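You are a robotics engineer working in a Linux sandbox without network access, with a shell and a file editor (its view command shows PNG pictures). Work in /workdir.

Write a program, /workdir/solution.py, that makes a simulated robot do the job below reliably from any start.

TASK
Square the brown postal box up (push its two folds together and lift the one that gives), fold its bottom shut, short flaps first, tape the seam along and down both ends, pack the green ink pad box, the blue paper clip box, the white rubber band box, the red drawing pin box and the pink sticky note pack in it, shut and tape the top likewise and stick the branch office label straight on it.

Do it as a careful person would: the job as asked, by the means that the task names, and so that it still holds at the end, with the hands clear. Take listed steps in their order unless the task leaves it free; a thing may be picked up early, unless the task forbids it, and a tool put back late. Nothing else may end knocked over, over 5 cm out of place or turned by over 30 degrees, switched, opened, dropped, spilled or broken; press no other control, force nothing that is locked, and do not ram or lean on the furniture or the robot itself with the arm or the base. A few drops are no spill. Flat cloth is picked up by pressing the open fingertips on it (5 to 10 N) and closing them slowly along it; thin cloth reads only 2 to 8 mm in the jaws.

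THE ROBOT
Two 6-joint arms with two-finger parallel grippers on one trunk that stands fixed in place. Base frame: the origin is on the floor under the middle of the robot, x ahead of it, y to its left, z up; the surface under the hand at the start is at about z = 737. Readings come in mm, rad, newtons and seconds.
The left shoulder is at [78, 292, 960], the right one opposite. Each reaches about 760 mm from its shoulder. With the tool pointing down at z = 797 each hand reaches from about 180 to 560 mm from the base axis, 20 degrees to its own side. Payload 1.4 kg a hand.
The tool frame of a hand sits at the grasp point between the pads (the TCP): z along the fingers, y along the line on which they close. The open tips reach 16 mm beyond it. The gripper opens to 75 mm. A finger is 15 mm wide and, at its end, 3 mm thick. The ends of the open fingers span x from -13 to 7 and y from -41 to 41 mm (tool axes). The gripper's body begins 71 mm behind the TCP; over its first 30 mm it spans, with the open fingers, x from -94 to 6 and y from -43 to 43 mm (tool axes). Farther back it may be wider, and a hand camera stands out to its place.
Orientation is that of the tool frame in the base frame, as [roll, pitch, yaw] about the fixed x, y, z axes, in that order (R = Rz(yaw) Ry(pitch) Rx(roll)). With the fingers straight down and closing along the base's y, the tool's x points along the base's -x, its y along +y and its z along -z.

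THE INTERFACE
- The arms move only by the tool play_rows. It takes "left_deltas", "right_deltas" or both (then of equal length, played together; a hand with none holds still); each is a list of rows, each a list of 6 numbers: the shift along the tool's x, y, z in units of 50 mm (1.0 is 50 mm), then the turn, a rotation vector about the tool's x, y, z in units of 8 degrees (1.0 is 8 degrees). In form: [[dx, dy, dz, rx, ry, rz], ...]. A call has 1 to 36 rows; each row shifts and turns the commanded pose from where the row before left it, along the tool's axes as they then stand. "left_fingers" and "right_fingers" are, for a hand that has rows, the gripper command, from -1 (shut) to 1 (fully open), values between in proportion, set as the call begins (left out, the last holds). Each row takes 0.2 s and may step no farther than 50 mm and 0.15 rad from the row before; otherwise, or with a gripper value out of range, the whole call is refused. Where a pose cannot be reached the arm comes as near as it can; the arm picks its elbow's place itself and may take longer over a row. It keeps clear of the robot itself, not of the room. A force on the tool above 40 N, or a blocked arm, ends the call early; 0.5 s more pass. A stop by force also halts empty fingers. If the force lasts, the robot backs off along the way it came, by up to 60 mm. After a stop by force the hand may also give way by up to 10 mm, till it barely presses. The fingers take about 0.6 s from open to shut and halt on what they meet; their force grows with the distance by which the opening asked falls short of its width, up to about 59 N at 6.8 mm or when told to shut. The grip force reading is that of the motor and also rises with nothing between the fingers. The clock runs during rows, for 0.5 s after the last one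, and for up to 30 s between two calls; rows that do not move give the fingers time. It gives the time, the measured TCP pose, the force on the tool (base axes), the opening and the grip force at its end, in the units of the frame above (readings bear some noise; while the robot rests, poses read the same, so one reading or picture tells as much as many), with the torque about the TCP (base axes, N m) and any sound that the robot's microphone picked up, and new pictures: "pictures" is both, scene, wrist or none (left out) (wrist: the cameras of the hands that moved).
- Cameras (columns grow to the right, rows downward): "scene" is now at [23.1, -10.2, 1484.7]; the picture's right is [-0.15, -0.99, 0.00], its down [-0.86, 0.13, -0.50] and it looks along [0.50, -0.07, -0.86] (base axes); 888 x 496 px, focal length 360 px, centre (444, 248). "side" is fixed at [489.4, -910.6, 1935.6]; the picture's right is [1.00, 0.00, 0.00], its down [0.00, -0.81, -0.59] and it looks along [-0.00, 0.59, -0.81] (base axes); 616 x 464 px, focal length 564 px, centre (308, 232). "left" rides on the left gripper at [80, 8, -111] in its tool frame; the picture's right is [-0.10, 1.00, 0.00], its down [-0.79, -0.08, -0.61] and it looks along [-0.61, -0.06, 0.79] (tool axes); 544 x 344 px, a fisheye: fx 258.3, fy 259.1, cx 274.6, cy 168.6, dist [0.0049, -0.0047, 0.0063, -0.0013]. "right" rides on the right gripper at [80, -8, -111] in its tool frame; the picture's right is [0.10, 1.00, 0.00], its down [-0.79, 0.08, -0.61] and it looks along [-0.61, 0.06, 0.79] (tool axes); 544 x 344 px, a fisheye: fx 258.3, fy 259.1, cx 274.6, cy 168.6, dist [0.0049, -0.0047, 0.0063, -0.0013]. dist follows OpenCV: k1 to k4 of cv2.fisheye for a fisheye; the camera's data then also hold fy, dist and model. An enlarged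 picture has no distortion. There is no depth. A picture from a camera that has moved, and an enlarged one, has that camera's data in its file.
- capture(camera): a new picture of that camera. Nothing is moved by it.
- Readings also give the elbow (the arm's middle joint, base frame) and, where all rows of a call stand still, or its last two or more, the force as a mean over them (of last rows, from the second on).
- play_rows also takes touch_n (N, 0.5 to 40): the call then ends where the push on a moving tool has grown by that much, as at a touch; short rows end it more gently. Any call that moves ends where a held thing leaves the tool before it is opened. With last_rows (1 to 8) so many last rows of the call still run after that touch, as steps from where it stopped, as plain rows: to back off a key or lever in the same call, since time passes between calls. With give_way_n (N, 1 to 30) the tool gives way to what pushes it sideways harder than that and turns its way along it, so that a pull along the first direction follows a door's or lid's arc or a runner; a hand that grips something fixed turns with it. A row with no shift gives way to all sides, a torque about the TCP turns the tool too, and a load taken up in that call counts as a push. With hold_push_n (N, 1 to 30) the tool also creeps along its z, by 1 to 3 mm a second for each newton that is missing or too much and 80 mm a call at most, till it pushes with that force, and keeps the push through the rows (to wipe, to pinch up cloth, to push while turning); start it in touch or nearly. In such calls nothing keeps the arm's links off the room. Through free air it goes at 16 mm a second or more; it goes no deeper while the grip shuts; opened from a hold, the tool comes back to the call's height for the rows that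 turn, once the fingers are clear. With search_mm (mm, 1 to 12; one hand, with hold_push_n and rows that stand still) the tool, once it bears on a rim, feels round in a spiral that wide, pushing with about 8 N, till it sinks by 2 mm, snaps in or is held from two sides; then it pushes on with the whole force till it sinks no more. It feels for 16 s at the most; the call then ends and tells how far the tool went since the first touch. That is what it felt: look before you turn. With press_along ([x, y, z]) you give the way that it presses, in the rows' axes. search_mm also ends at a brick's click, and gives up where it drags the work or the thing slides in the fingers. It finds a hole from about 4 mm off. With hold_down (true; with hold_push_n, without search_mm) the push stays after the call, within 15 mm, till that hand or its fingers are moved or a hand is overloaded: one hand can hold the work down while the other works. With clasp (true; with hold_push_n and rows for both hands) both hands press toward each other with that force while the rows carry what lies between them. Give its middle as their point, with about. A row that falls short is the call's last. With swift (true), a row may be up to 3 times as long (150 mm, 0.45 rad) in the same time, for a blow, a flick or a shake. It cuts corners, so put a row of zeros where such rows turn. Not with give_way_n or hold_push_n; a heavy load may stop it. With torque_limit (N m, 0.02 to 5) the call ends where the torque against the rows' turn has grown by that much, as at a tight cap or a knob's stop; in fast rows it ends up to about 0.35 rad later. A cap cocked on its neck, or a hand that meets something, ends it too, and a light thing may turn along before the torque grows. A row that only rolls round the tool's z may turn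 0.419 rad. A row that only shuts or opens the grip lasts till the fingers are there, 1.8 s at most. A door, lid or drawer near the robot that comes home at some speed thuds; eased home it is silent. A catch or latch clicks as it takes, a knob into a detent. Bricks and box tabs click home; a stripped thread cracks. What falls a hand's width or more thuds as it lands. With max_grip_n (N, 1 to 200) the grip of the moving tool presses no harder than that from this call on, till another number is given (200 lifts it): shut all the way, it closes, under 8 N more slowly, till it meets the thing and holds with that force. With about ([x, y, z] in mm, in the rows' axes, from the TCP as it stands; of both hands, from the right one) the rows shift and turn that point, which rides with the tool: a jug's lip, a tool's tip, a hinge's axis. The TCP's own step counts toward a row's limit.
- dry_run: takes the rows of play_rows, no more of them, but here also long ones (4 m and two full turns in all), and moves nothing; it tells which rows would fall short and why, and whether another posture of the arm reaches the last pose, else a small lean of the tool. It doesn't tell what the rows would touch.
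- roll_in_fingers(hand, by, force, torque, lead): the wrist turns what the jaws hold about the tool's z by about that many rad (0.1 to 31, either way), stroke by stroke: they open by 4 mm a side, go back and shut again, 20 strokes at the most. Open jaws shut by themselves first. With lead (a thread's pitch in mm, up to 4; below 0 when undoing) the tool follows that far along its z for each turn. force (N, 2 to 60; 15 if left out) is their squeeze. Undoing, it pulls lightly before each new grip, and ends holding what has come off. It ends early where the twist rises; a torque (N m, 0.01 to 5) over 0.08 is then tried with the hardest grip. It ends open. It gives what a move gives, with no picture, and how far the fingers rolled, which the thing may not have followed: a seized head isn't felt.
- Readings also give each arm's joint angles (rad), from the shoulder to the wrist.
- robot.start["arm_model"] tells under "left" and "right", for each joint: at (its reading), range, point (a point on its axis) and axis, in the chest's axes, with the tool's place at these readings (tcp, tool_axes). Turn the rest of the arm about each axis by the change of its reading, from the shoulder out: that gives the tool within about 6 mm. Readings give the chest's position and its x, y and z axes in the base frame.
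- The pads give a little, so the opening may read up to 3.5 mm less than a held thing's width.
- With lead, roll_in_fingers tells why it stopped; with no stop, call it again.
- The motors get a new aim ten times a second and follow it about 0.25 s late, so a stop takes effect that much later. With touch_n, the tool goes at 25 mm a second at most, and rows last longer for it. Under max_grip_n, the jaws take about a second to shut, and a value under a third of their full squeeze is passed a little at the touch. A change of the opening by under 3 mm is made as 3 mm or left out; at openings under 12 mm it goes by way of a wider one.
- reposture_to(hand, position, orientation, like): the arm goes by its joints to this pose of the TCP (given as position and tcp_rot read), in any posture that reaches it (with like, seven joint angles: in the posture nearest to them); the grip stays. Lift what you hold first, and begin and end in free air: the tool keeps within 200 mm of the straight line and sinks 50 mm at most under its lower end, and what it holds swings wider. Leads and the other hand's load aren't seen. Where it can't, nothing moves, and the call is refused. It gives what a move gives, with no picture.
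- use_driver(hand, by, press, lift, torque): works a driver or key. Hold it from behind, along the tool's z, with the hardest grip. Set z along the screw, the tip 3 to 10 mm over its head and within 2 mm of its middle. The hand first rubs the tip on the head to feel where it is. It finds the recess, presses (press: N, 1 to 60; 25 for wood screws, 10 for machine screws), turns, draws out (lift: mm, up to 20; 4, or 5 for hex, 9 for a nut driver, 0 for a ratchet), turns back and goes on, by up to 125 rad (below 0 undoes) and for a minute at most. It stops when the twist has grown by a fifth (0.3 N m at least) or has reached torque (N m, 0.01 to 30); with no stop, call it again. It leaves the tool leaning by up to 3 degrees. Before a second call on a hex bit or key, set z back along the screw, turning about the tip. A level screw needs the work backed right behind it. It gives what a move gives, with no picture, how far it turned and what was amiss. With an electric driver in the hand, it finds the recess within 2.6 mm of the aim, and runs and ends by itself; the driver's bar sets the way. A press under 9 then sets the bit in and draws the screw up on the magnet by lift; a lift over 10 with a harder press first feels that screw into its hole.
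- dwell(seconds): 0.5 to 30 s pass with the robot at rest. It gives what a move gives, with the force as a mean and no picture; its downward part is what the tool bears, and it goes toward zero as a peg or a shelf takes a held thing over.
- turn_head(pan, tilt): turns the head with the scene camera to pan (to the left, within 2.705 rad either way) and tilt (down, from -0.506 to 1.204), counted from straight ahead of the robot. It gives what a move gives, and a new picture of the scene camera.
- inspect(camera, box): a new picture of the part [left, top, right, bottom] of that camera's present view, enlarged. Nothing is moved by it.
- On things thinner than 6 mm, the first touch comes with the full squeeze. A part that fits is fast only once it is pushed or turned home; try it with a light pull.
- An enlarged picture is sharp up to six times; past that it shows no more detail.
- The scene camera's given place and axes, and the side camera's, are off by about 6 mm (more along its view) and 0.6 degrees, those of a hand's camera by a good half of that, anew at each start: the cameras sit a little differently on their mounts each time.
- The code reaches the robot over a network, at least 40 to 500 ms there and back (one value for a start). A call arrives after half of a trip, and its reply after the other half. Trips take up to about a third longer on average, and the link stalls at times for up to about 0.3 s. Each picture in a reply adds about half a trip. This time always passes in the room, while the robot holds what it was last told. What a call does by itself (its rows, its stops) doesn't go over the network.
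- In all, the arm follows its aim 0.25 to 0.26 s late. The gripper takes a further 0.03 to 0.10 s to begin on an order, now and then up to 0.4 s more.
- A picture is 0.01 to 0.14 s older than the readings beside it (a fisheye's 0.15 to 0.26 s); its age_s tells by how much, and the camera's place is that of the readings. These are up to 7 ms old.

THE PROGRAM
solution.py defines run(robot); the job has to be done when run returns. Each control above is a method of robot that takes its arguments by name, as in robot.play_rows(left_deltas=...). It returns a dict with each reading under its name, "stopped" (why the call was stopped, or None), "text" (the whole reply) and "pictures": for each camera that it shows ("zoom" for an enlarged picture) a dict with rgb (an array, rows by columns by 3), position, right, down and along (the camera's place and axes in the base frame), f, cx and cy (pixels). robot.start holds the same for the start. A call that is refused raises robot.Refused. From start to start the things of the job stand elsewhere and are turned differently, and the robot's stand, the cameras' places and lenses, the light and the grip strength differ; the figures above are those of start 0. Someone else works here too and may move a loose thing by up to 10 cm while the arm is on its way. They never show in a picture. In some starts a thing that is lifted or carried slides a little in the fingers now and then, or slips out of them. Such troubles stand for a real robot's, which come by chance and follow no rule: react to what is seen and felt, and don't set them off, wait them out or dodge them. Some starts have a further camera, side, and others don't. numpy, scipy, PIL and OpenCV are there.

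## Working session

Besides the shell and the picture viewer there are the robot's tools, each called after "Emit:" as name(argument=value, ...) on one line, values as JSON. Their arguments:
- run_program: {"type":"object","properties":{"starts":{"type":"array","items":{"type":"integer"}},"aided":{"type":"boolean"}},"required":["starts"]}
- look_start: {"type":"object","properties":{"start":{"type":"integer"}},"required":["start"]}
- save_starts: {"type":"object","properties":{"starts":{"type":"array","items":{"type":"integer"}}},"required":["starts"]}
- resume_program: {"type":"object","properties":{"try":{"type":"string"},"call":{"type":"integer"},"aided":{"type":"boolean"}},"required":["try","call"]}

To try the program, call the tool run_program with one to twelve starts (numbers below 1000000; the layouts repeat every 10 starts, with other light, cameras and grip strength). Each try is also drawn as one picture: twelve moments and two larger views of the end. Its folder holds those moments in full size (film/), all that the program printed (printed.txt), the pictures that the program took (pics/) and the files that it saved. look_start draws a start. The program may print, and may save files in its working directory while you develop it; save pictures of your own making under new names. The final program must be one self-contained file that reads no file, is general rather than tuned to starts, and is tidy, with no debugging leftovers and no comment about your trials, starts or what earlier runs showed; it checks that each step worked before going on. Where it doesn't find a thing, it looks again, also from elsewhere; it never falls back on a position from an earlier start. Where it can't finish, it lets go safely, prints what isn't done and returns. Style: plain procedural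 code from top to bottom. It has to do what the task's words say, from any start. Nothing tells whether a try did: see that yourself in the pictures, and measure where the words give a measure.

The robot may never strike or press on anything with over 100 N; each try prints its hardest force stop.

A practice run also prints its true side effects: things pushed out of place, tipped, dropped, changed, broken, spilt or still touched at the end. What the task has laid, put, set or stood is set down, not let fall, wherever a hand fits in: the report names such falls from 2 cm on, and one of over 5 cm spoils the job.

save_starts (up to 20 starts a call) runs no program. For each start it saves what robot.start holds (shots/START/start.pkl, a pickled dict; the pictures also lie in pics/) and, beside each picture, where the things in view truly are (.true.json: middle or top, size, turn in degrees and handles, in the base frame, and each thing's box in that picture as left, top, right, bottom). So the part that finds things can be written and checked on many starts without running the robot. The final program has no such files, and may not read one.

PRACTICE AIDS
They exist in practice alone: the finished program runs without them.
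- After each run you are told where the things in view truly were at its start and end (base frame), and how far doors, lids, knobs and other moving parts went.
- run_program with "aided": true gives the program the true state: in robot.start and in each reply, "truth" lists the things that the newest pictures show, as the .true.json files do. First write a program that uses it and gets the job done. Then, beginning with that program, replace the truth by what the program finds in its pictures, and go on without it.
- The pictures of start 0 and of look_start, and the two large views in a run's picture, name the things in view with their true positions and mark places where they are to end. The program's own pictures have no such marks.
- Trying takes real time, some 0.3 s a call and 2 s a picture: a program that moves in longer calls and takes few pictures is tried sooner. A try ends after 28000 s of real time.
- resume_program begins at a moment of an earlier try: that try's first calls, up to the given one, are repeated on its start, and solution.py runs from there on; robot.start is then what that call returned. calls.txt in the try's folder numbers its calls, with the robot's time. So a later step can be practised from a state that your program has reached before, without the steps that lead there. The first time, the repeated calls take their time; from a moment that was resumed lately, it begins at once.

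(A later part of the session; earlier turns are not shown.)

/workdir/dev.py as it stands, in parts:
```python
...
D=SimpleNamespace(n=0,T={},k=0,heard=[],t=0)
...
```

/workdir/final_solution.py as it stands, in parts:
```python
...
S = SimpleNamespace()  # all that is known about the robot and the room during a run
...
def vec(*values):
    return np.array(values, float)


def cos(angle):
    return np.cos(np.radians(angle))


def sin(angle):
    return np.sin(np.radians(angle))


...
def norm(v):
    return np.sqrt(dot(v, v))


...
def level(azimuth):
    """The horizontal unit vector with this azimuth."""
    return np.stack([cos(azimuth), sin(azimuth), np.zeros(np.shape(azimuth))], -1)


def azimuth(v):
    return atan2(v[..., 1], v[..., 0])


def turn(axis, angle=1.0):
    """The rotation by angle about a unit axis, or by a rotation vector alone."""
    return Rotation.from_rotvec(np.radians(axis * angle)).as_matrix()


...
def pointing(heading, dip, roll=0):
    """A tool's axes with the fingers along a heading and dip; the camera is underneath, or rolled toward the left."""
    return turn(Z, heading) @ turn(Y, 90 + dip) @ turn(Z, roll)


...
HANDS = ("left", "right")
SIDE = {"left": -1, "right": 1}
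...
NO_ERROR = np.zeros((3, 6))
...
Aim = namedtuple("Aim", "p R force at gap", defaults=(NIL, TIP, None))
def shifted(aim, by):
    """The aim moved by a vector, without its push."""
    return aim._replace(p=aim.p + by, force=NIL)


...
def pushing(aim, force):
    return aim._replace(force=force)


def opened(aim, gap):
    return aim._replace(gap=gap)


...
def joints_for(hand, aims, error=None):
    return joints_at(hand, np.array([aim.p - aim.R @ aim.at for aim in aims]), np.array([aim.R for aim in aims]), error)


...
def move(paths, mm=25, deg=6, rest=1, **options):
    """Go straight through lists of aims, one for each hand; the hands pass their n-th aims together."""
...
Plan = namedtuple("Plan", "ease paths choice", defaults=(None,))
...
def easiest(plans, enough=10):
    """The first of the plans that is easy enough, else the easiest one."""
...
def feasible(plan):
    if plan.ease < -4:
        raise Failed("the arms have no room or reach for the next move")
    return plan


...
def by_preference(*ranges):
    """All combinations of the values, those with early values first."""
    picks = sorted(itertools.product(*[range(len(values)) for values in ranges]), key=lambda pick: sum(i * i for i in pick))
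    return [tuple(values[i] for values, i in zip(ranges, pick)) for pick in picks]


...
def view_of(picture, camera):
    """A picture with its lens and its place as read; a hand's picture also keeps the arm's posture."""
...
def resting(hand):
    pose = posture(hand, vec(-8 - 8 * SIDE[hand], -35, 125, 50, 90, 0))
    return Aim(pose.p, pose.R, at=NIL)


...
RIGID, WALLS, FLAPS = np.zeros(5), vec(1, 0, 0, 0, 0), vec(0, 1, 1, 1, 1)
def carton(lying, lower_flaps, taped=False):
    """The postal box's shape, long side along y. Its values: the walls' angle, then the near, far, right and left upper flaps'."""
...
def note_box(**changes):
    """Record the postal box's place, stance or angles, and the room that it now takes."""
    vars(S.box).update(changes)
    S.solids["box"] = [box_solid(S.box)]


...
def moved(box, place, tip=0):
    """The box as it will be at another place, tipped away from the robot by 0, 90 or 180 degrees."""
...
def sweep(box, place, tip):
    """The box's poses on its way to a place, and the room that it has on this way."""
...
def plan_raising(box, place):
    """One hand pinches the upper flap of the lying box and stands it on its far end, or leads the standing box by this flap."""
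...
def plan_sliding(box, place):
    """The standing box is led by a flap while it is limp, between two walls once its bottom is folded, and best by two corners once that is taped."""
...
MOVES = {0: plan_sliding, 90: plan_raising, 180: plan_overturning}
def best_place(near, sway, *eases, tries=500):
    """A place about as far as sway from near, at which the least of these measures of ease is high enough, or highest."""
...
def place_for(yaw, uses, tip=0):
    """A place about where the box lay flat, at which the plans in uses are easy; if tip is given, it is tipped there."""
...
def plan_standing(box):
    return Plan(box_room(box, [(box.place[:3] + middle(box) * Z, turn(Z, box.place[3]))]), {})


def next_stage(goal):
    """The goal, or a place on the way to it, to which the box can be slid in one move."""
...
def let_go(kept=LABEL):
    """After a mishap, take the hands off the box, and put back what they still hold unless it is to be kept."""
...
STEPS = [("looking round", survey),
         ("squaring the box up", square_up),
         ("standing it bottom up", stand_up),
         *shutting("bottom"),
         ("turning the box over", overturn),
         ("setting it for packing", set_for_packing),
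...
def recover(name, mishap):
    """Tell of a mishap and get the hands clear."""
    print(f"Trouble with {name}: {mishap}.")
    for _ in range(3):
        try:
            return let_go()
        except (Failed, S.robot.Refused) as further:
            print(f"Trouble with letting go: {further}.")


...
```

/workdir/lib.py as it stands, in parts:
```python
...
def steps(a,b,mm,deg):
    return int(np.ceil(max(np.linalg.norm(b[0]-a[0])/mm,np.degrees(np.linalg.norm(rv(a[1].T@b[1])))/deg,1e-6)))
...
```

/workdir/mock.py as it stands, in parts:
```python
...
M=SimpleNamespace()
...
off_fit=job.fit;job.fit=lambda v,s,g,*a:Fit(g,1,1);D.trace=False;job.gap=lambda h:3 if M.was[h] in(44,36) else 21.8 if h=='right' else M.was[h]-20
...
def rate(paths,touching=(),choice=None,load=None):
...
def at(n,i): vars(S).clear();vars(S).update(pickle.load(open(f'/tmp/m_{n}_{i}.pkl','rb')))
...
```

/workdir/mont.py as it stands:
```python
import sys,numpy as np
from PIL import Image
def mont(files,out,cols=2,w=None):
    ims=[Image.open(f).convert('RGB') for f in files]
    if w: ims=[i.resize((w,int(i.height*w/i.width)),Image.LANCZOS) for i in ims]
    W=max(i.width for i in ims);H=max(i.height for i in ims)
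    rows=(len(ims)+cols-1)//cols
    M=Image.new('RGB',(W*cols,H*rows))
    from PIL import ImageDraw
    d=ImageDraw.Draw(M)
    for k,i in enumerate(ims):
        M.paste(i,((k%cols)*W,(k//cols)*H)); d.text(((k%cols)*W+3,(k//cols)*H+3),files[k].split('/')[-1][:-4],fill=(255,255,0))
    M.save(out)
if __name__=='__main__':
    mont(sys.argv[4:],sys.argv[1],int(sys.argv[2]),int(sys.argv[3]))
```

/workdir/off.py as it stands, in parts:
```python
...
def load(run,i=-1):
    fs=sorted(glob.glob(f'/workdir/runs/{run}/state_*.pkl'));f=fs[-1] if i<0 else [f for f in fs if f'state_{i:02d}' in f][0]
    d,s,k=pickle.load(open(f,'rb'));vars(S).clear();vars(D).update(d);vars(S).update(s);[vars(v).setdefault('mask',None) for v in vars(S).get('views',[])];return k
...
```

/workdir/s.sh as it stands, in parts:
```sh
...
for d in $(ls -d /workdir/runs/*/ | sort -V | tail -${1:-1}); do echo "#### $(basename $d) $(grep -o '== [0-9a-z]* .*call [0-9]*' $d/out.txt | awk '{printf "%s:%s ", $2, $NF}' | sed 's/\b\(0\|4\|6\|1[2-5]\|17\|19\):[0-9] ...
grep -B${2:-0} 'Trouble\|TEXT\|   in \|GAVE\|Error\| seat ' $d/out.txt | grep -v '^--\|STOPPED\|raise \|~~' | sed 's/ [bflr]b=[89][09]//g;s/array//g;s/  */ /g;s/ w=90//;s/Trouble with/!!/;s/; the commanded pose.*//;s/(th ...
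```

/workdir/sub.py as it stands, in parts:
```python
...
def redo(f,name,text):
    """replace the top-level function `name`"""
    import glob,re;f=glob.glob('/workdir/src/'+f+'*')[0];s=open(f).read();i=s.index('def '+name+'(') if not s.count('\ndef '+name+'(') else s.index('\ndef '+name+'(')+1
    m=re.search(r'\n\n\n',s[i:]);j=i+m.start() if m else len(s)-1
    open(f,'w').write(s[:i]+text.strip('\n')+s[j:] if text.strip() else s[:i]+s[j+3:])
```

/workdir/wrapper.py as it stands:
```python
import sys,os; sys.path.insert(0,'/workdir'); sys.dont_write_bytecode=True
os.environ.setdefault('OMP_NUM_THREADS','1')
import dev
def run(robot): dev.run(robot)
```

```bash
cd /workdir && ./ed <<'EOF'
sub('62','ways = ((0, 227, 10 if box.lower_flaps else 8), (-90, 157, 7))','ways = ((0, 227, 10 if box.lower_flaps else 8), (-90, 157, 7), (90, 157, 7))')
EOF
cat > stress.py <<'EOF'
"""stress.py seed count steps... : displace the box before a step and see whether the planners cope"""
from mock import *
rng=np.random.default_rng(int(sys.argv[1]));steps=[int(a) for a in sys.argv[3:]];t0=time.time();done={}
for k in range(int(sys.argv[2])):
    n,i=rng.integers(10),rng.choice(steps);at(n,i);S.strip_laid=False;p0=S.box.place;M.rows=M.calls=0;M.r={};M.touch=[];M.nobox=True;M.was={h:75 for h in HANDS}
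    for h in HANDS: S.arm[h].aim=resting(h);S.arm[h].q=joints_for(h,[resting(h)])[0][0]
    for _ in range(200):
        d=np.r_[level(rng.uniform(0,360))*rng.uniform(30,100),rng.uniform(-1,1)*rng.choice((15,60))*(i>1)];note_box(place=p0+d)
        if plan_standing(S.box).ease>-5: break
    p=S.box.place;err=''
    for a in range(2):
        try:
            with contextlib.redirect_stdout(io.StringIO()): STEPS[i][1](*STEPS[i][2:])
            err='';break
        except Failed as e: err=str(e)[:20]+' @'+','.join(f.name for f in traceback.extract_tb(e.__traceback__)[2:-1])
    done[int(i)]=done.get(i,0)+1
    if err: print('L',n,'step',i,p.round(),'d',d[[0,1,3]].round(),'now',S.box.place[[0,1,3]].round(),err,flush=True)
    if time.time()-t0>480: break
print(done)
EOF
ls /tmp/m_?_23.pkl | wc -l; for s in 1 2; do OMP_NUM_THREADS=1 OPENBLAS_NUM_THREADS=1 python3 stress.py $s 200 1 2 3 5 6 7 9 10 16 18 19 20 23 > /tmp/st$s.txt 2>&1 & done; wait; cat /tmp/st1.txt /tmp/st2.txt
```

```text
10
L 3 step 5 [503. -24. 750.  -7.] d [ 65. -28.   0.] now [503. -24.  -7.] the arms have no roo @bring_box,next_stage
L 4 step 1 [597. 280. 730.  10.] d [54. 38.  0.] now [597. 280.  10.] the arms have no roo @bring_box,next_stage
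{9: 6, 20: 14, 7: 10, 1: 7, 16: 5, 18: 6, 19: 5, 23: 8, 5: 9, 6: 9, 10: 6, 3: 2, 2: 5}
L 4 step 3 [458. 122. 730.   2.] d [-4. 59. -6.] now [458. 122.   2.] the arms have no roo @bring_box,next_stage
L 4 step 3 [489.   7. 730.   1.] d [ 27. -56.  -7.] now [489.   7.   1.] the arms have no roo @bring_box,next_stage
L 5 step 7 [351.  92. 732. -59.] d [ -9.  81. -53.] now [351.  92. -59.] the arms have no roo @bring_box,next_stage
L 2 step 3 [400. 206. 748.   2.] d [ 34.  74. -10.] now [400. 206.   2.] the arms have no roo @bring_box,next_stage
L 1 step 20 [507. 103. 744. -10.] d [ 32.  40. -16.] now [507. 103. -10.] the arms have no roo @bring_box,next_stage
L 4 step 1 [593. 272. 730.  10.] d [50. 30. -0.] now [593. 272.  10.] the arms have no roo @bring_box,next_stage
L 1 step 5 [464.  64. 744.  -7.] d [ 32. -20. -10.] now [464.  64.  -7.] the arms have no roo @bring_box,next_stage
{5: 6, 19: 12, 16: 8, 23: 10, 18: 4, 9: 8, 2: 6, 10: 3, 1: 6, 3: 7, 7: 8, 20: 7, 6: 2}
```

```bash
cd /workdir && cat ends.py | head -20; python3 mont.py v/a.png 4 400 $(for r in 140 141 142 143 145 147 148; do ls runs/117_start$r/pics/*zoom.png | tail -1; done)
```

```text
"""python3 ends.py run fitnumbers : rectified views of both ends of the box"""
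from off import *
ims=[]
for n in sys.argv[2:]:
    views,a,S.box,S.table,D.T,D.n=pickle.load(open(glob.glob(f'runs/{sys.argv[1]}*/fit_{int(n):03d}.pkl')[0],'rb'));S.solids={}
    with contextlib.redirect_stdout(None): job.fit_box(views,*a)
    mid=S.box.place+vec(0,0,middle(S.box),0)
    for end in (Y,-Y):
        g=spot_on(mid,114*end+np.arange(60,-60,-1.)[:,None,None]*Z+np.arange(-90,90.)[:,None]*X)
        f=[unit(v.p-g[60,90])@turn(Z,mid[3])@end*sample(np.float32(~arm_mask(v)),project(v,g)).mean() for v in views];v=views[int(np.argmax(f))]
        im=np.uint8(sample(np.float32(v.rgb),project(v,g))*1.6*(max(f)>0.05)).copy();cv2.putText(im,f'{n} {"LR"[int(end[1]<0)]} {max(f):.1f}',(2,116),0,.4,(0,255,0));ims.append(im)
sheet(ims,6)
```

View /workdir/v/a.png

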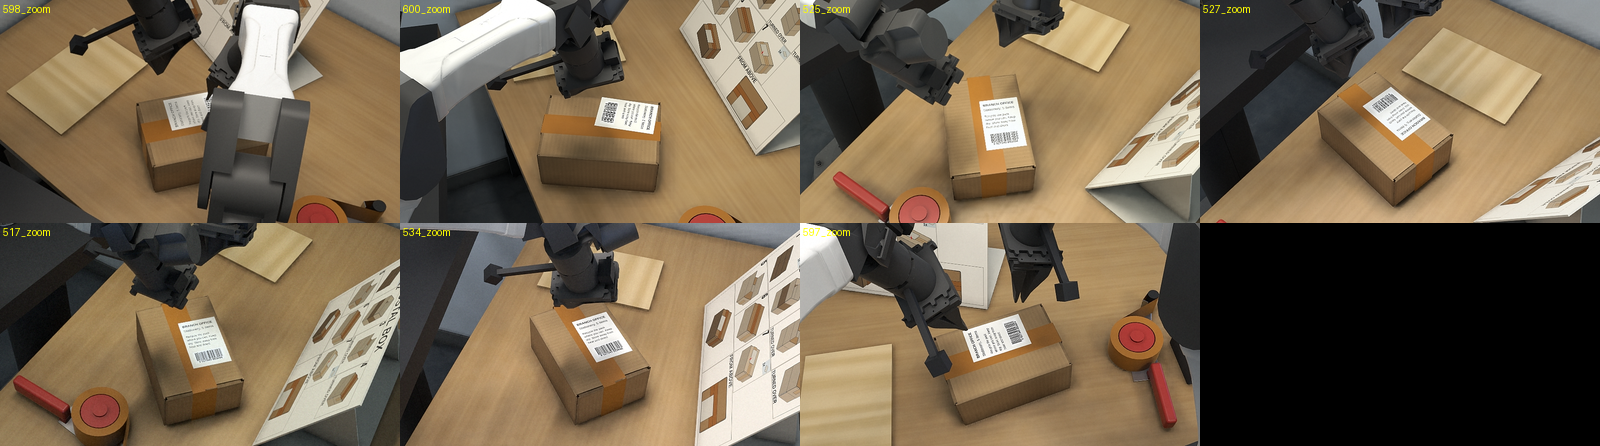

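```bash
cd /workdir && cat runs/{09,10,11}*/out.txt runs/117*/printed.txt | grep -o "Trouble with .*" | sed 's/Trouble with //;s/ (the readings.*//;s/; the commanded.*//;s/row [0-9]*/row/;s/thing [0-9] of 5//;s/[0-9]* N/N/' | sort | uniq -c | sort -rn | head -50 | cut -c1-160; ls -d runs/{09,10,11}*/ | wc -l
```

```text
     12 taping the top: the tape does not hold the seam from end to end.
     11 taping the bottom: the tape does not hold the seam from end to end.
     11 letting go: an arm did not follow its aim.
     10 taping the bottom: the postal box was not found as it should stand.
      9 taping the bottom: the tape gun's roller has left its way.
      9 taping the bottom: an arm did not follow its aim.
      9 setting it for packing: the arms have no room or reach for the next move.
      8 taping the top: an arm did not follow its aim.
      6 taping the bottom: the tape gun was not found.
      6 squaring the box up: stopped in row (right hand): the force on the tool passed its limit at N
      6 folding the near top flap: the short flaps did not go flat.
      5 taping the bottom: the fingers missed the tape gun's handle.
      5 creasing the right top flap: the box did not come along.
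      4 turning the box over: the box still stands bottom up.
      4 turning the box for taping its bottom: an arm did not follow its aim.
      4 taping the bottom: the tape gun has been moved.
      4 sticking the label on: the label is not seen to lie straight on the box.
      4 squaring the box up: the arms have no room or reach for the next move.
      4 laying the label on: the branch office label was not found.
      3 turning the box for taping its top: the box did not get to where it can be worked on.
      3 taping the bottom: the tape gun lies out of this grip's reach.
      3 taping the bottom: the arms have no room or reach for the next move.
      3 sticking the label on: the branch office label was not found.
      3 setting it for packing: the box did not come along.
      3 packing : the red drawing pin box has been moved.
      3 packing : the green ink pad box has been moved.
      3 packing : the fingers missed the blue paper clip box.
      3 packing : stopped in row (left hand): the held thing left the tool
      3 laying the label on: the label is not in the fingers.
      3 laying the label on: stopped in row (right hand): the force on the tool passed its limit at N
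      3 creasing the right bottom flap: the arms have no room or reach for the next move.
      2 taping the top: the tape gun's roller has left its way.
      2 squaring the box up: stopped in row (left hand): the force on the tool passed its limit at N
      2 pushing the folds together: stopped in row (left hand): the force on the tool passed its limit at N
      2 packing : the white rubber band box has been moved.
      2 laying the label on: stopped in row (right hand): the held thing left the tool
      2 folding the near top flap: the near flap did not go down.
      2 creasing the left bottom flap: the short flap did not fold.
      1 turning the box over: the box did not come along.
      1 taping the top: the tape gun has been moved.
      1 taping the top: stopped in row (right hand): the held thing left the tool
      1 taping the bottom: stopped in row (right hand): the held thing left the tool
      1 taping the bottom: stopped in row (right hand): the force on the tool passed its limit at N
      1 sticking the label on: stopped in row (right hand): the force on the tool passed its limit at N
      1 sticking the label on: an arm did not follow its aim.
      1 squaring the box up: the table is not where it was seen.
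      1 putting the tape gun back: the tape gun has been moved.
      1 packing : the pink sticky note pack has been moved.
      1 packing : the fingers missed the red drawing pin box.
      1 packing : the box did not come along.
88
```

```bash
cd /workdir && cat > t.py <<'EOF'
from mock import *
ns=job.next_stage
def nx(goal):
    here=S.box.place
    print('  goal',goal.round(),'stand',plan_standing(S.box).ease,[ (plan_sliding(S.box,here+(goal-here)*s).ease,sweep(S.box,here+(goal-here)*s,0)[1]) for s in (1,.55,.35,.1,0)]);raise Failed
job.next_stage=nx
for n,i,p in ((3,5,(503,-24,-7)),(4,3,(458,122,2)),(4,3,(489,7,1)),(5,7,(351,92,-59)),(2,3,(400,206,2)),(1,20,(507,103,-10)),(1,5,(464,64,-7)),(4,10,(527,153,-64)),(4,1,(597,280,10))):
    at(n,i);M.rows=M.calls=0;M.r={};M.touch=[];M.nobox=True;M.was={h:75 for h in HANDS};note_box(place=vec(*p[:2],S.table,p[2]));print(n,i,p)
    try: STEPS[i][1](*STEPS[i][2:])
    except Failed: pass
EOF
OMP_NUM_THREADS=1 python3 t.py; cat src/64_fold.py
```

```text
3 5 (503, -24, -7)
  goal [400.  32. 750.   4.] stand 4tape [(-16rreach@0, 19tape), (-16rreach@0, 14tape), (-16rreach@0, 13tape), (-16rreach@0, 10tape), (-16rreach@0, 9tape)]
4 3 (458, 122, 2)
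  goal [479.  14. 730.   3.] stand 6edge [(-10lq3-@11, 12edge), (-10lq3-@11, 12edge), (-5lreach@11, 12edge), (-3lreach@11, 11edge), (-3lreach@0, 11edge)]
4 3 (489, 7, 1)
  goal [479.  14. 730.   3.] stand 10tape [(-18lreach@0, 12edge), (-18lreach@0, 14edge), (-18lreach@0, 15tape), (-18lreach@0, 15tape), (-18lreach@0, 15tape)]
5 7 (351, 92, -59)
  goal [437. -16. 732.  57.] stand 2edge [(-inf, 13tape), (-18r:rob@0, 53robo), (-18r:rob@0, 49robo), (-6lq3+@10, 14edge), (8edge, 8edge)]
2 3 (400, 206, 2)
  goal [415.  75. 748.   8.] stand 39edge [(-5lq4+@0, 42edge), (-5lq4+@0, 43edge), (-5lq4+@0, 43edge), (-5lq4+@0, 44edge), (-5lq4+@0, 44edge)]
1 20 (507, 103, -10)
  goal [542.  15. 744.  58.] stand 65tape [(-inf, -1tape), (-inf, 2tape), (-15r:tap@5, 32tape), (12, 61tape), (12, 70tape)]
1 5 (464, 64, -7)
  goal [463.   3. 744.  -2.] stand 22edge [(-10rq3-@11, 22edge), (-10rq3-@11, 24edge), (-5rreach@11, 25edge), (-4rreach@11, 27edge), (-4rreach@0, 27edge)]
4 10 (527, 153, -64)
  goal [478. 126. 730.  19.] stand 47edge [(-38l:rob@10, 36edge), (-20l:pin@5, 28edge), (-20l:pin@7, 26edge), (0, 41edge), (0, 52edge)]
4 1 (597, 280, 10)
  goal [474. 217. 730.  10.] stand 13card [(-10lq3-@0, 13edge), (-10lq3-@0, 30card), (-10lq3-@0, 26card), (-10lq3-@0, 20card), (-10lq3-@0, 18card)]
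# ---------------------------------------------------------------- folding the flaps
# Aims are in the box's frame, from the middle of its walls. A flap's angle is 0 when it stands and 90 when it is shut.

NEAR_HINGE = vec(-76.7, 0, 45.5)
OTHER = {"left": "right", "right": "left"}


def forking(hand, lean, short, gap=75, roll=15, depth=30):
    """Jaws astride the far flap and rolled with it; the inner fingertip bears on the short flap, depth from the far wall."""
    inward = SIDE[hand] * Y
    outside = sin(short) * Z - cos(short) * inward
    point = vec(76.7 - depth, 0, 41.5) - 111.7 * inward + np.interp(short, (20, 97, 100), (60, 41, 38)) * (cos(short) * Z + sin(short) * inward)
    tool = axes(cos(lean) * (sin(roll) * X - cos(roll) * Z) + sin(lean) * inward, -inward)
    return Aim(point + 5 * outside, tool, -outside * np.interp(short, (-5, 15, 97, 100), (0, 5, 7.5, 9)), vec(0, SIDE[hand] * (gap / 2 + 2), 16), gap)


def pinching(hand, lean, roll, radius, along, gap, press=0):
    """Jaws round the far flap from its end."""
    inward, down = SIDE[hand] * Y, sin(roll) * X - cos(roll) * Z
    return Aim(vec(76.7, 0, 45.5) - along * inward - radius * down, axes(cos(lean) * down + sin(lean) * inward, down), -press * Z, TIP, gap)


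def closing(hand, angle, heading, dip, along=48):
    """Shut fingertips on the near flap, along from its middle toward the other hand, from which the gripper's body turns away.

    They stand nearly square on the flap, so that they grip it and steady the box.
    """
    inward, outward, share = cos(angle) * X - sin(angle) * Z, sin(angle) * X + cos(angle) * Z, max(angle - 20, 0) / 70
    tool = pointing(SIDE[hand] * heading, dip + 44 * share, SIDE[hand] * (heading + 30) * share)
    return Aim(NEAR_HINGE + along * SIDE[hand] * Y + 60 * outward - 6 * inward, tool, 7 * inward, TIP, 0)


def leaving(aim):
    """The way off a flap that springs back."""
    return [shifted(aim, NIL), shifted(aim, -75 * aim.R[:, 2])]


def plan_on(box, hand, paths, touching=("box",)):
    """The easiest of one hand's paths, given from the middle of the box's walls."""
    return easiest(rate(paths_on(box.place + vec(0, 0, middle(box), 0), {hand: aims}), touching) for aims in paths)


def plan_creasing(box, pusher="right"):
    def path(hand, lean):
        if hand == pusher:
            aims = [forking(hand, lean, short, 38, 0, 137) for short in (-35, -5, 15, 35, 55, 75, 97)]
            back = [shifted(aim, 12 * Z) for aim in aims[4::-2]]
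            return aims[:2] + [pushing(aim, aim.force + 2.5 * SIDE[hand] * Y) for aim in aims[2:]] + back
        grip = shifted(pinching(hand, lean - 4, 0, 48, 40, 44), -153 * X)
        return [shifted(grip, 55 * Z), grip] + [opened(grip, 0)] * 8
    squared = moved(box, np.r_[spot_on(box.place, 75 * (X - level(90 - box.angles[0]) * (1, -1, 0))), box.place[3]])
    return both(lambda hand: plan_on(squared, hand, (path(hand, lean) for lean in (64, 58, 53))))


def plan_short_flaps(box):
    """Rolled any farther or leaning less, the grippers' bodies would be in the near flap's way."""
    def path(hand, lean, roll):
        aims = [shifted(forking(hand, lean, short), 8 * Z) for short in (-26, 15)] + [forking(hand, lean, short) for short in (55, 75, 90)]
        return aims + [forking(hand, lean, *stage) for stage in ((92, 50, 15, 28), (97, 25, 22, 18), (100, 17, roll, 13))]
    return both(lambda hand: plan_on(box, hand, (path(hand, *style) for style in ((69, 36), (64, 33), (58, 31), (53, 30)))))


def keeper(box):
    """The hand at the end whose short flap touches the near wall, as one does unless the box is quite square."""
    return "right" if box.angles[0] > 90.5 else "left"


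def plan_near_flap(box):
    """The way of the hand that pushes the near flap; the choice gives its aim for any angle of this flap."""
    hand = OTHER[keeper(box)]

    def plan(heading, dip):
        def aim_at(angle):
            return aim_on(box.place + vec(0, 0, middle(box), 0), closing(hand, angle, heading, dip))
        return rate({hand: [shifted(aim_at(-30), NIL), *map(aim_at, (0, 30, 50, 70, 90))]}, ("box",), aim_at)
    return easiest(itertools.starmap(plan, by_preference((15, 30, 0, 45), (30, 22, 38))))


def plan_far_flap(box):
    """One hand pinches the far flap from its end. When the other holds the near flap shut, it rolls the far one down."""
    _, near, far = box.angles[:3]

    def rolling(hand, lean, most):
        stages = ((far, 145, 36), (far, 89, 36), *[(far, 89, 0)] * 3, (42, 89, 0, 1), (63, 89, 0, 4), (84, 89, (84 - most) // 2, 9),
                  (60, 89, 26), (46, 95, 26), (42, 145, 26))
        return [pinching(hand, lean, roll, 50, *rest)._replace(R=pinching(hand, lean, min(roll, most), 50, *rest).R) for roll, *rest in stages]

    def holding(hand, *style):
        aims = [closing(hand, angle, *style, -10) for angle in (near - 28, near - 12, near, 70, 90)]
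        return [shifted(aim, NIL) for aim in aims[:3]] + aims[3:4] + [pushing(aims[4], -11 * Z)] * 7 + leaving(aims[4])

    def plan(hand):
        ways = {hand: (rolling(hand, *style) for style in by_preference((78, 70, 63), (84, 66))),
                OTHER[hand]: (holding(OTHER[hand], *style) for style in by_preference((30, 15, 45, 0), (22, 30, 12)))}
        return both(lambda either: plan_on(box, either, ways[either]))._replace(choice=hand)
    return easiest(map(plan, HANDS))


FOLDING = (plan_short_flaps, plan_creasing, lambda box: plan_creasing(box, "left"), plan_near_flap, plan_far_flap)


def resisting(aim, pushes, share=1.0):
    """An aim held against a share of the level part of the other hand's pushes."""
    return [pushing(aim, aim.force - share * push.force * (X + Y)) for push in pushes]


def spread_far_flap(pusher, holder):
    """Bend the far flap outward a little; if it leans inward, it bars the short flaps' way."""
    start, hold = S.arm[pusher].aim, shifted(S.arm[holder].aim, NIL)
    walls = S.box.place + vec(0, 0, middle(S.box), 0)
    way = [Aim(spot_on(walls, vec(x, -45 * SIDE[pusher], z)), start.R, force * level(walls[3]), TIP, 0)
           for x, z, force in ((35, 140, 0), (40, 103, 0), (64, 103, 0), (90, 101, 5), (91, 101, 5))]
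    way = [over(opened(start, 0), 40), *way, *way[::-1], over(start, 40)]
    move({pusher: way, holder: resisting(hold, way)}, mm=10)


def crease_short_flap(pusher, holder):
    """Fold one short flap while the other hand holds the near long flap; the two fingertips also press the box square."""
    leeway, folded = vec(15, 8, 8, 50, 50), True
    bring_box(azimuth(S.home), *FOLDING, enough=5 if pusher == "right" else -1)
    paths = approach(lambda: plan_creasing(S.box, pusher), leeway)
    move({holder: paths[holder][1:2]}, mm=14)
    fingers(holder, 0, rows=5, max_grip_n=35)
    for push in (paths[pusher][1:3], paths[pusher][3:4], paths[pusher][4:5], paths[pusher][5:7]):
        folded = folded and astray(pusher) < 22 and 1 < gap(holder) < 9
        if folded:
            move({pusher: push, holder: resisting(paths[holder][2], push)}, mm=7, rest=2)
    trace("push")  # DEV
    move({pusher: paths[pusher][7:] if folded else paths[pusher][:1], holder: paths[holder][2:3]}, mm=14)
    if not folded and 1 < gap(holder) < 9:
        spread_far_flap(pusher, holder)
    fingers(holder, 44)
    move({holder: paths[holder][:1]})
    note_box(angles=vec(88, 0, 0, 45 * (folded or pusher == "left"), 45 * (folded and pusher == "left")))
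    look_at_box(leeway)
    if not folded or S.box.angles[3 + (pusher == "left")] < 28:
        raise Failed("the short flap did not fold")


def draw_back(hand):
    aim = S.arm[hand].aim
    move({hand: [shifted(aim, rise * Z - back * aim.R[:, 2]) for back, rise in ((5, 0), (58, 0), (68, 22))]}, mm=18, rest=0)


def shut_near_flap():
    """One hand leaves the far flap and pushes the near one down, never aiming far ahead of it."""
    _, paths, aim_at = feasible(plan_near_flap(S.box))
    holder, pusher = keeper(S.box), OTHER[keeper(S.box)]
    hold, held = S.arm[holder].aim, feel(holder).p
    draw_back(pusher)
    hinge, angle, vigour = spot_on(S.box.place, NEAR_HINGE + middle(S.box) * Z), 0, 1
    travel(starts(paths), rest=0)
    move({pusher: [shifted(aim_at(angle), NIL)]}, mm=10, rest=0)
    for _ in range(10):
        goal = min(angle + 26, 90)
        aim = pushing(aim_at(goal), vigour * aim_at((angle + goal) / 2).force)
        move({pusher: [aim], holder: resisting(hold, [aim])}, mm=7, rest=2)
        x, _, z = (feel(pusher).p - (feel(holder).p - held) * (X + Y) - hinge) @ turn(Z, S.box.place[3])
        angle = atan2(x, z) + 4
        print("   goal %.0f angle %.0f r %.0f vigour %.1f" % (goal, angle, np.hypot(x, z), vigour))  # DEV
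        vigour = max(vigour + (goal - angle) / 50, 1)
        if not 25 < np.hypot(x, z) < 88 or vigour > 2.4:
            break
        if angle > 76:
            move({pusher: [pushing(aim_at(90), -11 * Z)], holder: [hold]}, mm=7)
            trace("near")  # DEV
            draw_back(holder)
            return move({pusher: leaving(aim_at(90))}, mm=10)
    raise Failed("the near flap did not go down")


def flatten_short_flaps():
    """Press the short flaps down past the rim and roll the far flap a little way over them."""
    paths = approach(lambda: plan_short_flaps(S.box))
    move(part(paths, 1, 5), mm=9, rest=2)
    trace("short")  # DEV
    if astray(*HANDS) > 26:
        move({hand: aims[1::-1] for hand, aims in paths.items()})
        raise Failed("the short flaps did not go flat")
    note_box(angles=vec(S.box.angles[0], S.box.angles[1], 20, 90, 90))
    move(part(paths, 5, 8), mm=5, deg=5)
    trace("rolled")  # DEV


def check_flap(index, *expected):
    """See that a long flap stays folded by itself."""
    note_box(angles=vec(90, *expected))
    look_at_box(vec(5, 50, 50, 45, 45))
    if S.box.angles[index] < 32:
        raise Failed("the long flap did not stay down")


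def fold_near_flap():
    """Shut the short flaps, then the near one. It would jam on the short flap that touches it, so that one is kept down."""
    look_at_box(vec(5, 50, 50, 45, 45))
    if S.box.angles[1] < 32:
        bring_box(azimuth(S.home), *FOLDING, enough=-1)
        flatten_short_flaps()
        shut_near_flap()
        check_flap(1, 45, 12, 70, 70)


def fold_far_flap():
    look_at_box(vec(5, 50, 50, 45, 45))
    bring_box(azimuth(S.home), plan_far_flap, enough=-1)
    paths = approach(lambda: plan_far_flap(S.box))
    roller = max(HANDS, key=lambda hand: paths[hand][0].gap)
    move(part(paths, 1, 2), mm=14)
    fingers(roller, 0, rows=5, max_grip_n=35)
    if not 1 < gap(roller) < 9:
        raise Failed("the far flap is not between the fingers")
    pushes = paths[OTHER[roller]][2:5]
    move({OTHER[roller]: pushes, roller: resisting(paths[roller][2], pushes)}, mm=7, rest=2)
    trace("held")  # DEV
    move(part(paths, 5, 8), mm=5, deg=4, rest=2)
    trace("far")  # DEV
    move(part(paths, 8), mm=14)
    check_flap(2, 45, 42, 85, 85)
```

```bash
cd /workdir && cat > t.py <<'EOF'
from mock import *
import json
at(4,10);S.table=737
j=json.load(open('runs/117_start144/pics/256_zoom.json'));j['rgb']=np.array(Image.open('runs/117_start144/pics/256_zoom.png').convert('RGB'));S.scene_error=NO_ERROR
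v=view_of(j,'scene');v.mask=np.zeros(v.rgb.shape[:2],bool)
f=off_fit([v],carton(True,90),np.r_[520,130,S.table,10,90*WALLS],np.r_[100,100,5,30,RIGID]);print(f)
note_box(place=f.values[:4],lying=True,angles=90*WALLS);S.table=730;S.box.place[2]=730
for k in range(4):
    p=place_for(azimuth(S.home), (), 90);print(p.ease,p.choice)
for d in ((0,0),(-30,0),(-60,0),(-60,-40),(-30,-40),(30,0)): print(d,plan_raising(S.box,S.box.place+np.r_[d,0,0]).ease)
EOF
OMP_NUM_THREADS=1 python3 t.py
```

```text
Fit(values=array([496.3, 180.3, 741.7,   2.7,  90. ,   0. ,   0. ,   0. ,   0. ]), support=np.float64(1543.9380888888882), quality=np.float64(0.3852247733636439))
15rreach@11 [553.3 115.6 730.  -37.1]
8rreach@11 [566.4 105.  730.  -34.5]
12rreach@11 [567.2 106.4 730.  -37.7]
10r:rob@0 [543.5 106.7 730.  -45.4]
(0, 0) -10lq3-@11
(-30, 0) -8lq3+@0
(-60, 0) 0lq3+@0
(-60, -40) -inf
(-30, -40) -9lq3+@0
(30, 0) -20lreach@11
```

```bash
cd /workdir && ./ed <<'EOF'
redo('62','plan_raising','''def plan_pinch(poses, point, side, heading, dip, hand):
    """A hand pinches a flap that points along -x in the first of these poses, and takes it through the others."""
    tool = pointing(side * heading, 0, -90 * side)
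    held = [Aim(centre + R @ point, R @ turn(Y, max(dip - 15 * i, 0)) @ tool, gap=0) for i, (centre, R) in enumerate(poses)]
    free = [[opened(shifted(held[end], -back * poses[end][1][:, 0]), 44) for back in (62, 0)] for end in (0, -1)]
    lifted = [shifted(aim, 8 * Z) for aim in held[1:]]
    return rate({hand: free[0] + held[:1] + lifted + [pushing(held[-1], -1.5 * Z)] + free[1][::-1]}, ("box",), hand)


def plan_raising(box, place):
    """One hand pinches the upper flap of the lying box and stands it on its far end."""
    poses, room = sweep(box, place, 90)
    flap = vec(-88, -150 * cos(box.angles[0]), 150 * sin(box.angles[0]) - 73)
    styles = by_preference((25, 40, 10, 52), (0, 10, 20), (0, 40), HANDS[::-1]) if room > -4 else []
    plan = easiest(plan_pinch(poses, flap - SIDE[hand] * along * Y, SIDE[hand], heading, dip, hand) for heading, dip, along, hand in styles)
    return plan._replace(ease=min(plan.ease, room))


def plan_leading(box, place):
    """One hand leads the standing box by one of its upright flaps."""
    poses, room = sweep(box, place, 0)

    def plans(spin, distance, along):
        turned = [(centre, R @ turn(Z, spin) @ turn(Y, 90)) for centre, R in poses]
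        for heading, side, hand in itertools.product((35, 55, 15), (1, -1), HANDS):
            yield plan_pinch(turned, vec(-88, -side * along, distance), side, heading, 0, hand)
    flaps = zip(box.angles[1:], ((0, 77, 25), (180, 77, 25), (90, 112, 0), (-90, 112, 0)))
    plan = easiest((plan for angle, flap in flaps if angle < 12 and room > -4 for plan in plans(*flap)), enough=5)
    return plan._replace(ease=min(plan.ease, room))
''')
sub('62','''        return plan_raising(box, place)
    poses, room''','''        return plan_leading(box, place)
    poses, room''')
sub('62','''    return easiest((by_corners, by_walls))
''','''    clasp = easiest((by_corners, by_walls))
    return clasp if clasp.ease > -3 else easiest((clasp, plan_leading(box, place)))
''')
redo('62','next_stage','''def next_stage(goal):
    """The goal, or a place on the way to it, to which the box can be slid in one move."""
    def first_leg(place):
        return plan_sliding(S.box, place).ease

    def second_leg(place):
        return plan_sliding(moved(S.box, place), goal).ease

    def headway(place):
        return (norm((goal - here) * (1, 1, 0, 2)) - norm((goal - place) * (1, 1, 0, 2))) / 4 - 8

    here, sway = S.box.place, vec(30, 30, 0, 10 * (not S.box.lying))
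    places = [here + (goal - here) * share for share in (1, 0.55, 0.35)]
    stage = easiest((Plan(first_leg(place), {}, place) for place in places), enough=4)
    if stage.ease < 2:
        stage = easiest((stage, best_place(places[1], sway, first_leg, second_leg, tries=60)))
    if stage.ease < -2:
        stage = easiest((stage, best_place(places[2], sway, headway, first_leg, tries=120)))
    return feasible(stage).choice
''')
EOF
cat > t.py <<'EOF'
from mock import *
c=job.carry
def carry(p,*a): pl=plan_sliding(S.box,p);print('  ->',p[[0,1,3]].round(),pl.ease,*pl.paths,end='');c(p,*a)
job.carry=carry
for n,i,p in ((3,5,(503,-24,-7)),(4,3,(458,122,2)),(4,3,(489,7,1)),(5,7,(351,92,-59)),(2,3,(400,206,2)),(1,20,(507,103,-10)),(1,5,(464,64,-7)),(4,10,(527,153,-64))):
    at(n,i);M.rows=M.calls=0;M.r={};M.touch=[];M.nobox=True;M.was={h:75 for h in HANDS};note_box(place=vec(*p[:2],S.table,p[2]));print(n,i,p,end='');t=time.time()
    try: STEPS[i][1](*STEPS[i][2:])
    except Failed as e: print(e)
    print(' %.0fs'%(time.time()-t))
EOF
OMP_NUM_THREADS=1 python3 t.py | grep -v "^   ease"
```

```text
3 5 (503, -24, -7)  -> [400.  32.   4.] 18rreach@0 right   goal 26 angle 24 r 60 vigour 1.0
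   goal 50 angle 49 r 60 vigour 1.0
   goal 75 angle 73 r 60 vigour 1.1
   goal 90 angle 88 r 60 vigour 1.1
 3s
4 3 (458, 122, 2)  -> [479.  14.   3.] 12edge left 6s
4 3 (489, 7, 1)  -> [479.  14.   3.] 12edge left 6s
5 7 (351, 92, -59)  -> [455.  -6. -47.] 6lq4-@10 left right   span 2.0   span 2.0   span 2.0   span 2.0   ease 4rq3+@0
  -> [449.  -9. -11.] 4rq3+@0 right left   ease 4rq3+@0
   span 2.0   span 2.0   span 2.0   span 2.0  -> [442. -13.  26.] 6lq5-@1 left right   span 2.0   span 2.0   span 2.0   span 2.0  -> [437. -16.  57.] 8rq3+@10 right left   span 2.0   span 2.0   span 2.0   span 2.0 27s
2 3 (400, 206, 2)  -> [415.  75.   8.] 29rreach@0 right 4s
1 20 (507, 103, -10)   ease 1rreach@10
  -> [483.  53.   9.] 1rreach@10 left right   ease 1rreach@10
   span 2.0   span 2.0   span 2.0   span 2.0   ease 4tape
  -> [504.  40.  26.] 4tape left right   ease 4tape
   span 2.0   span 2.0   span 2.0   span 2.0   ease 1r:tap@4
  -> [460. 106.  62.] 1r:tap@4 left right   ease 1r:tap@4
   span 2.0   span 2.0   span 2.0   span 2.0  -> [542.  15.  58.] 6r:tap@5 left right   span 2.0   span 2.0   span 2.0   span 2.0 27s
1 5 (464, 64, -7)  -> [463.   3.  -2.] 9lq4+@0 left   goal 26 angle 24 r 60 vigour 1.0
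   goal 50 angle 49 r 60 vigour 1.0
   goal 75 angle 73 r 60 vigour 1.1
   goal 90 angle 88 r 60 vigour 1.1
 5s
4 10 (527, 153, -64)  -> [478. 126.  19.] 5rreach@0 right 3s
```

```bash
cd /workdir && ./ed <<'EOF'
sub('62','''    def plan(heading, dip, hand):
        touch = Aim(vec(0, 85''','''    def plan(heading, dip, hand, near):
        touch = Aim(vec(-near, 85''')
sub('62','by_preference((20, -20, 60), (80, 75), HANDS)))','by_preference((20, -20, 60), (80, 75), HANDS, (0, 35, 100 * (box.angles[0] < 6)))))')
EOF
cat > exp.py <<'EOF'
from dev import *
def t():
    D.patience=9;D.trace=False
    p0=S.box.place
    for k,d in ((3,(-10,-50,0,-25)),(4,(0,0,0,0)),(2,(-20,40,0,-30)),(1,(0,0,0,0))):
        def only(box,place):
            b=moved(box,box.place);b.angles=box.angles.copy();b.angles[1:]=12.5;b.angles[k]=0;return plan_leading(b,place)
        job.MOVES[0]=only
        print('flap',k,only(S.box,p0+d).ease,*only(S.box,p0+d).paths)
        try: carry(p0+d)
        except Failed as e: print('FAILED',e);let_go()
    raise SystemError
def setup(steps): return [('t',t)]*25
EOF
grep "== \(3\|10\|16\) " runs/115_start13[02]/out.txt
```

```text
runs/115_start130/out.txt:== 3 crease_short_flap call 52 t 154.1
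runs/115_start130/out.txt:== 10 set_for_packing call 217 t 591.1
runs/115_start130/out.txt:== 16 crease_top call 325 t 822.2
runs/115_start132/out.txt:== 3 crease_short_flap call 53 t 169.7
runs/115_start132/out.txt:== 10 set_for_packing call 230 t 672.2
runs/115_start132/out.txt:== 16 crease_top call 356 t 966.2
```

Emit:
resume_program(try="115_start132", call=53, aided=true)

```text
start 132: the program crashed; ended at 170 s after 0 calls; force stops 0; side effects: none; picture: runs/118_start132/film.png
truly, at the start (base frame, mm): green ink pad box middle [392.0, 503.0, 752.0], turned -75.0 degrees; brown postal box inside top [412.0, 206.0, 812.0], turned -76.0 degrees; blue paper clip box middle [286.0, 475.0, 754.0], turned -75.0 degrees; white rubber band box middle [481.0, 433.0, 756.0], turned -75.0 degrees; red drawing pin box middle [305.0, 387.0, 755.0], turned -75.0 degrees; pink sticky note pack middle [390.0, 409.0, 757.0], turned -75.0 degrees; branch office label middle [580.0, -300.0, 809.0], turned -52.0 degrees; brown postal box back bottom flap middle [405.0, 50.0, 744.0], turned to 0.0 degrees (shut 90.0, open 0.0); goods board middle [382.0, 454.0, 737.0], turned -75.0 degrees; brown postal box left bottom flap middle [364.0, 230.0, 742.0], turned to 0.0 degrees (shut 90.0, open 0.0); brown postal box front bottom flap middle [369.0, 195.0, 735.0], turned to 0.0 degrees (shut 90.0, open 0.0); brown postal box back wall middle [486.0, 70.0, 744.0], turned to 178.0 degrees (shut 90.0, open 0.0); brown postal box left wall middle [442.0, 249.0, 742.0], turned to 2.0 degrees (shut 90.0, open 0.0); red tape gun middle [519.0, -138.0, 762.0], turned 13.0 degrees; brown postal box left top flap middle [519.0, 269.0, 742.0], turned to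 0.0 degrees (shut 90.0, open 0.0); brown postal box back top flap middle [567.0, 90.0, 744.0], turned to 0.0 degrees (shut 90.0, open 0.0)
truly, at the end (base frame, mm): brown postal box middle [362.0, 94.0, 855.0], turned -78.0 degrees; green ink pad box middle [392.0, 503.0, 752.0], turned -75.0 degrees; brown postal box inside top [437.0, 110.0, 895.0], turned -78.0 degrees; blue paper clip box middle [286.0, 475.0, 754.0], turned -75.0 degrees; white rubber band box middle [481.0, 433.0, 756.0], turned -75.0 degrees; red drawing pin box middle [305.0, 387.0, 755.0], turned -75.0 degrees; pink sticky note pack middle [390.0, 409.0, 757.0], turned -75.0 degrees; branch office label middle [580.0, -300.0, 809.0], turned -52.0 degrees; brown postal box front bottom flap middle [362.0, 94.0, 939.0], turned to 0.1 degrees (shut 90.0, open 0.0); brown postal box left bottom flap middle [416.0, 207.0, 935.0], turned to 0.0 degrees (shut 90.0, open 0.0); brown postal box right bottom flap middle [462.0, -12.0, 935.0], turned to -0.0 degrees (shut 90.0, open 0.0); brown postal box back bottom flap middle [515.0, 101.0, 939.0], turned to 1.5 degrees (shut 90.0, open 0.0); brown postal box left wall middle [416.0, 207.0, 855.0], turned to 80.3 degrees (shut 90.0, open 0.0); brown postal box right wall middle [462.0, -12.0, 855.0], turned to 80.3 degrees (shut 90.0, open 0.0); brown postal box back wall middle [516.0, 101.0, 855.0], turned to 99.7 degrees (shut 90.0, open 0.0); brown postal box front top flap middle [363.0, 94.0, 771.0], turned to 1.4 degrees (shut 90.0, open 0.0)
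truly, parts that move: brown postal box back bottom flap turns from 90 (shut) to 0 (open) degrees: 0 at the start, -14.3 to 1.5 on the way, 1.5 at the end; brown postal box left bottom flap turns from 90 (shut) to 0 (open) degrees: 0 at the start, 0 to 0 on the way, 0 at the end; brown postal box front bottom flap turns from 90 (shut) to 0 (open) degrees: 0 at the start, 0 to 0.1 on the way, 0.1 at the end; brown postal box back wall turns from 90 (shut) to 0 (open) degrees: 178 at the start, 45 to 178 on the way, 99.7 at the end; brown postal box left wall turns from 90 (shut) to 0 (open) degrees: 2 at the start, 2 to 135 on the way, 80.3 at the end; brown postal box left top flap turns from 90 (shut) to 0 (open) degrees: 0 at the start, 0 to 0 on the way, 0 at the end; brown postal box back top flap turns from 90 (shut) to 0 (open) degrees: 0 at the start, 0 to 0 on the way, 0 at the end; brown postal box front top flap turns from 90 (shut) to 0 (open) degrees: 0 at the start, 0 to 1.4 on the way, 1.4 at the end
Traceback (most recent call last):
  File "solution.py", line 2405, in run
    begin(robot)
    ~~~~~^^^^^^^
  File "solution.py", line 2305, in begin
    S.view = {camera: view_of(robot.start["pictures"][camera], camera) for camera in HANDS + ("scene",)}
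                              ~~~~~~~~~~~~~~~~~~~~~~~^^^^^^^^
KeyError: 'scene'
```

Emit:
resume_program(try="115_start132", call=356, aided=true)

```text
start 132: the program crashed; ended at 966 s after 0 calls; force stops 0; side effects: none; picture: runs/119_start132/film.png
truly, at the start (base frame, mm): green ink pad box middle [392.0, 503.0, 752.0], turned -75.0 degrees; brown postal box inside top [412.0, 206.0, 812.0], turned -76.0 degrees; blue paper clip box middle [286.0, 475.0, 754.0], turned -75.0 degrees; white rubber band box middle [481.0, 433.0, 756.0], turned -75.0 degrees; red drawing pin box middle [305.0, 387.0, 755.0], turned -75.0 degrees; pink sticky note pack middle [390.0, 409.0, 757.0], turned -75.0 degrees; branch office label middle [580.0, -300.0, 809.0], turned -52.0 degrees; brown postal box back bottom flap middle [405.0, 50.0, 744.0], turned to 0.0 degrees (shut 90.0, open 0.0); goods board middle [382.0, 454.0, 737.0], turned -75.0 degrees; brown postal box left bottom flap middle [364.0, 230.0, 742.0], turned to 0.0 degrees (shut 90.0, open 0.0); brown postal box front bottom flap middle [369.0, 195.0, 735.0], turned to 0.0 degrees (shut 90.0, open 0.0); brown postal box back wall middle [486.0, 70.0, 744.0], turned to 178.0 degrees (shut 90.0, open 0.0); brown postal box left wall middle [442.0, 249.0, 742.0], turned to 2.0 degrees (shut 90.0, open 0.0); red tape gun middle [519.0, -138.0, 762.0], turned 13.0 degrees; brown postal box left top flap middle [519.0, 269.0, 742.0], turned to 0.0 degrees (shut 90.0, open 0.0); brown postal box back top flap middle [567.0, 90.0, 744.0], turned to 0.0 degrees (shut 90.0, open 0.0)
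truly, at the end (base frame, mm): brown postal box middle [575.0, 181.0, 781.0], turned -81.0 degrees; green ink pad box middle [531.0, 114.0, 782.0], turned -171.0 degrees; brown postal box inside top [499.0, 169.0, 741.0], turned -81.0 degrees; blue paper clip box middle [469.0, 161.0, 752.0], turned -172.0 degrees; red drawing pin box middle [529.0, 182.0, 753.0], turned -172.0 degrees; pink sticky note pack middle [474.0, 94.0, 757.0], turned -171.0 degrees; branch office label middle [580.0, -300.0, 809.0], turned -52.0 degrees; brown postal box back top flap middle [424.0, 157.0, 865.0], turned to 0.9 degrees (shut 90.0, open 0.0); brown postal box left top flap middle [482.0, 279.0, 861.0], turned to 0.0 degrees (shut 90.0, open 0.0); brown postal box back wall middle [423.0, 157.0, 781.0], turned to 90.3 degrees (shut 90.0, open 0.0); brown postal box front top flap middle [576.0, 181.0, 865.0], turned to -1.5 degrees (shut 90.0, open 0.0); brown postal box right top flap middle [516.0, 57.0, 861.0], turned to -1.5 degrees (shut 90.0, open 0.0); brown postal box left wall middle [482.0, 279.0, 781.0], turned to 89.7 degrees (shut 90.0, open 0.0); brown postal box back bottom flap middle [461.0, 162.0, 735.0], turned to 90.1 degrees (shut 90.0, open 0.0); brown postal box left bottom flap middle [488.0, 241.0, 739.0], turned to 89.8 degrees (shut 90.0, open 0.0); brown postal box right wall middle [516.0, 58.0, 781.0], turned to 89.7 degrees (shut 90.0, open 0.0)
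truly, parts that move: brown postal box back bottom flap turns from 90 (shut) to 0 (open) degrees: 0 at the start, -1 to 90.3 on the way, 90.1 at the end; brown postal box left bottom flap turns from 90 (shut) to 0 (open) degrees: 0 at the start, 0 to 117.9 on the way, 89.8 at the end; brown postal box front bottom flap turns from 90 (shut) to 0 (open) degrees: 0 at the start, -0.9 to 90.3 on the way, 90.1 at the end; brown postal box back wall turns from 90 (shut) to 0 (open) degrees: 178 at the start, 88.4 to 178 on the way, 90.3 at the end; brown postal box left wall turns from 90 (shut) to 0 (open) degrees: 2 at the start, 2 to 91.6 on the way, 89.7 at the end; brown postal box left top flap turns from 90 (shut) to 0 (open) degrees: 0 at the start, 0 to 0 on the way, 0 at the end; brown postal box back top flap turns from 90 (shut) to 0 (open) degrees: 0 at the start, -1.3 to 2.4 on the way, 0.9 at the end; brown postal box right bottom flap turns from 90 (shut) to 0 (open) degrees: -0 at the start, -0 to 109.4 on the way, 89.8 at the end
Traceback (most recent call last):
  File "solution.py", line 2405, in run
    begin(robot)
    ~~~~~^^^^^^^
  File "solution.py", line 2305, in begin
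    S.view = {camera: view_of(robot.start["pictures"][camera], camera) for camera in HANDS + ("scene",)}
                              ~~~~~~~~~~~~~~~~~~~~~~~^^^^^^^^
KeyError: 'scene'
```

```bash
cd /workdir && cat runs/11[89]_start132/out.txt | grep -v "moved \[ *-\?[01]  *-\?[01]  *-\?[01]\]" | sed 's/ [bflr]b=[89][09]//g;s/  */ /g' | cut -c1-150
```

```text
cat: 'runs/11[89]_start132/out.txt': No such file or directory
```

```bash
cd /workdir && cp wrapper.py solution.py
```

```text
(no output)
```

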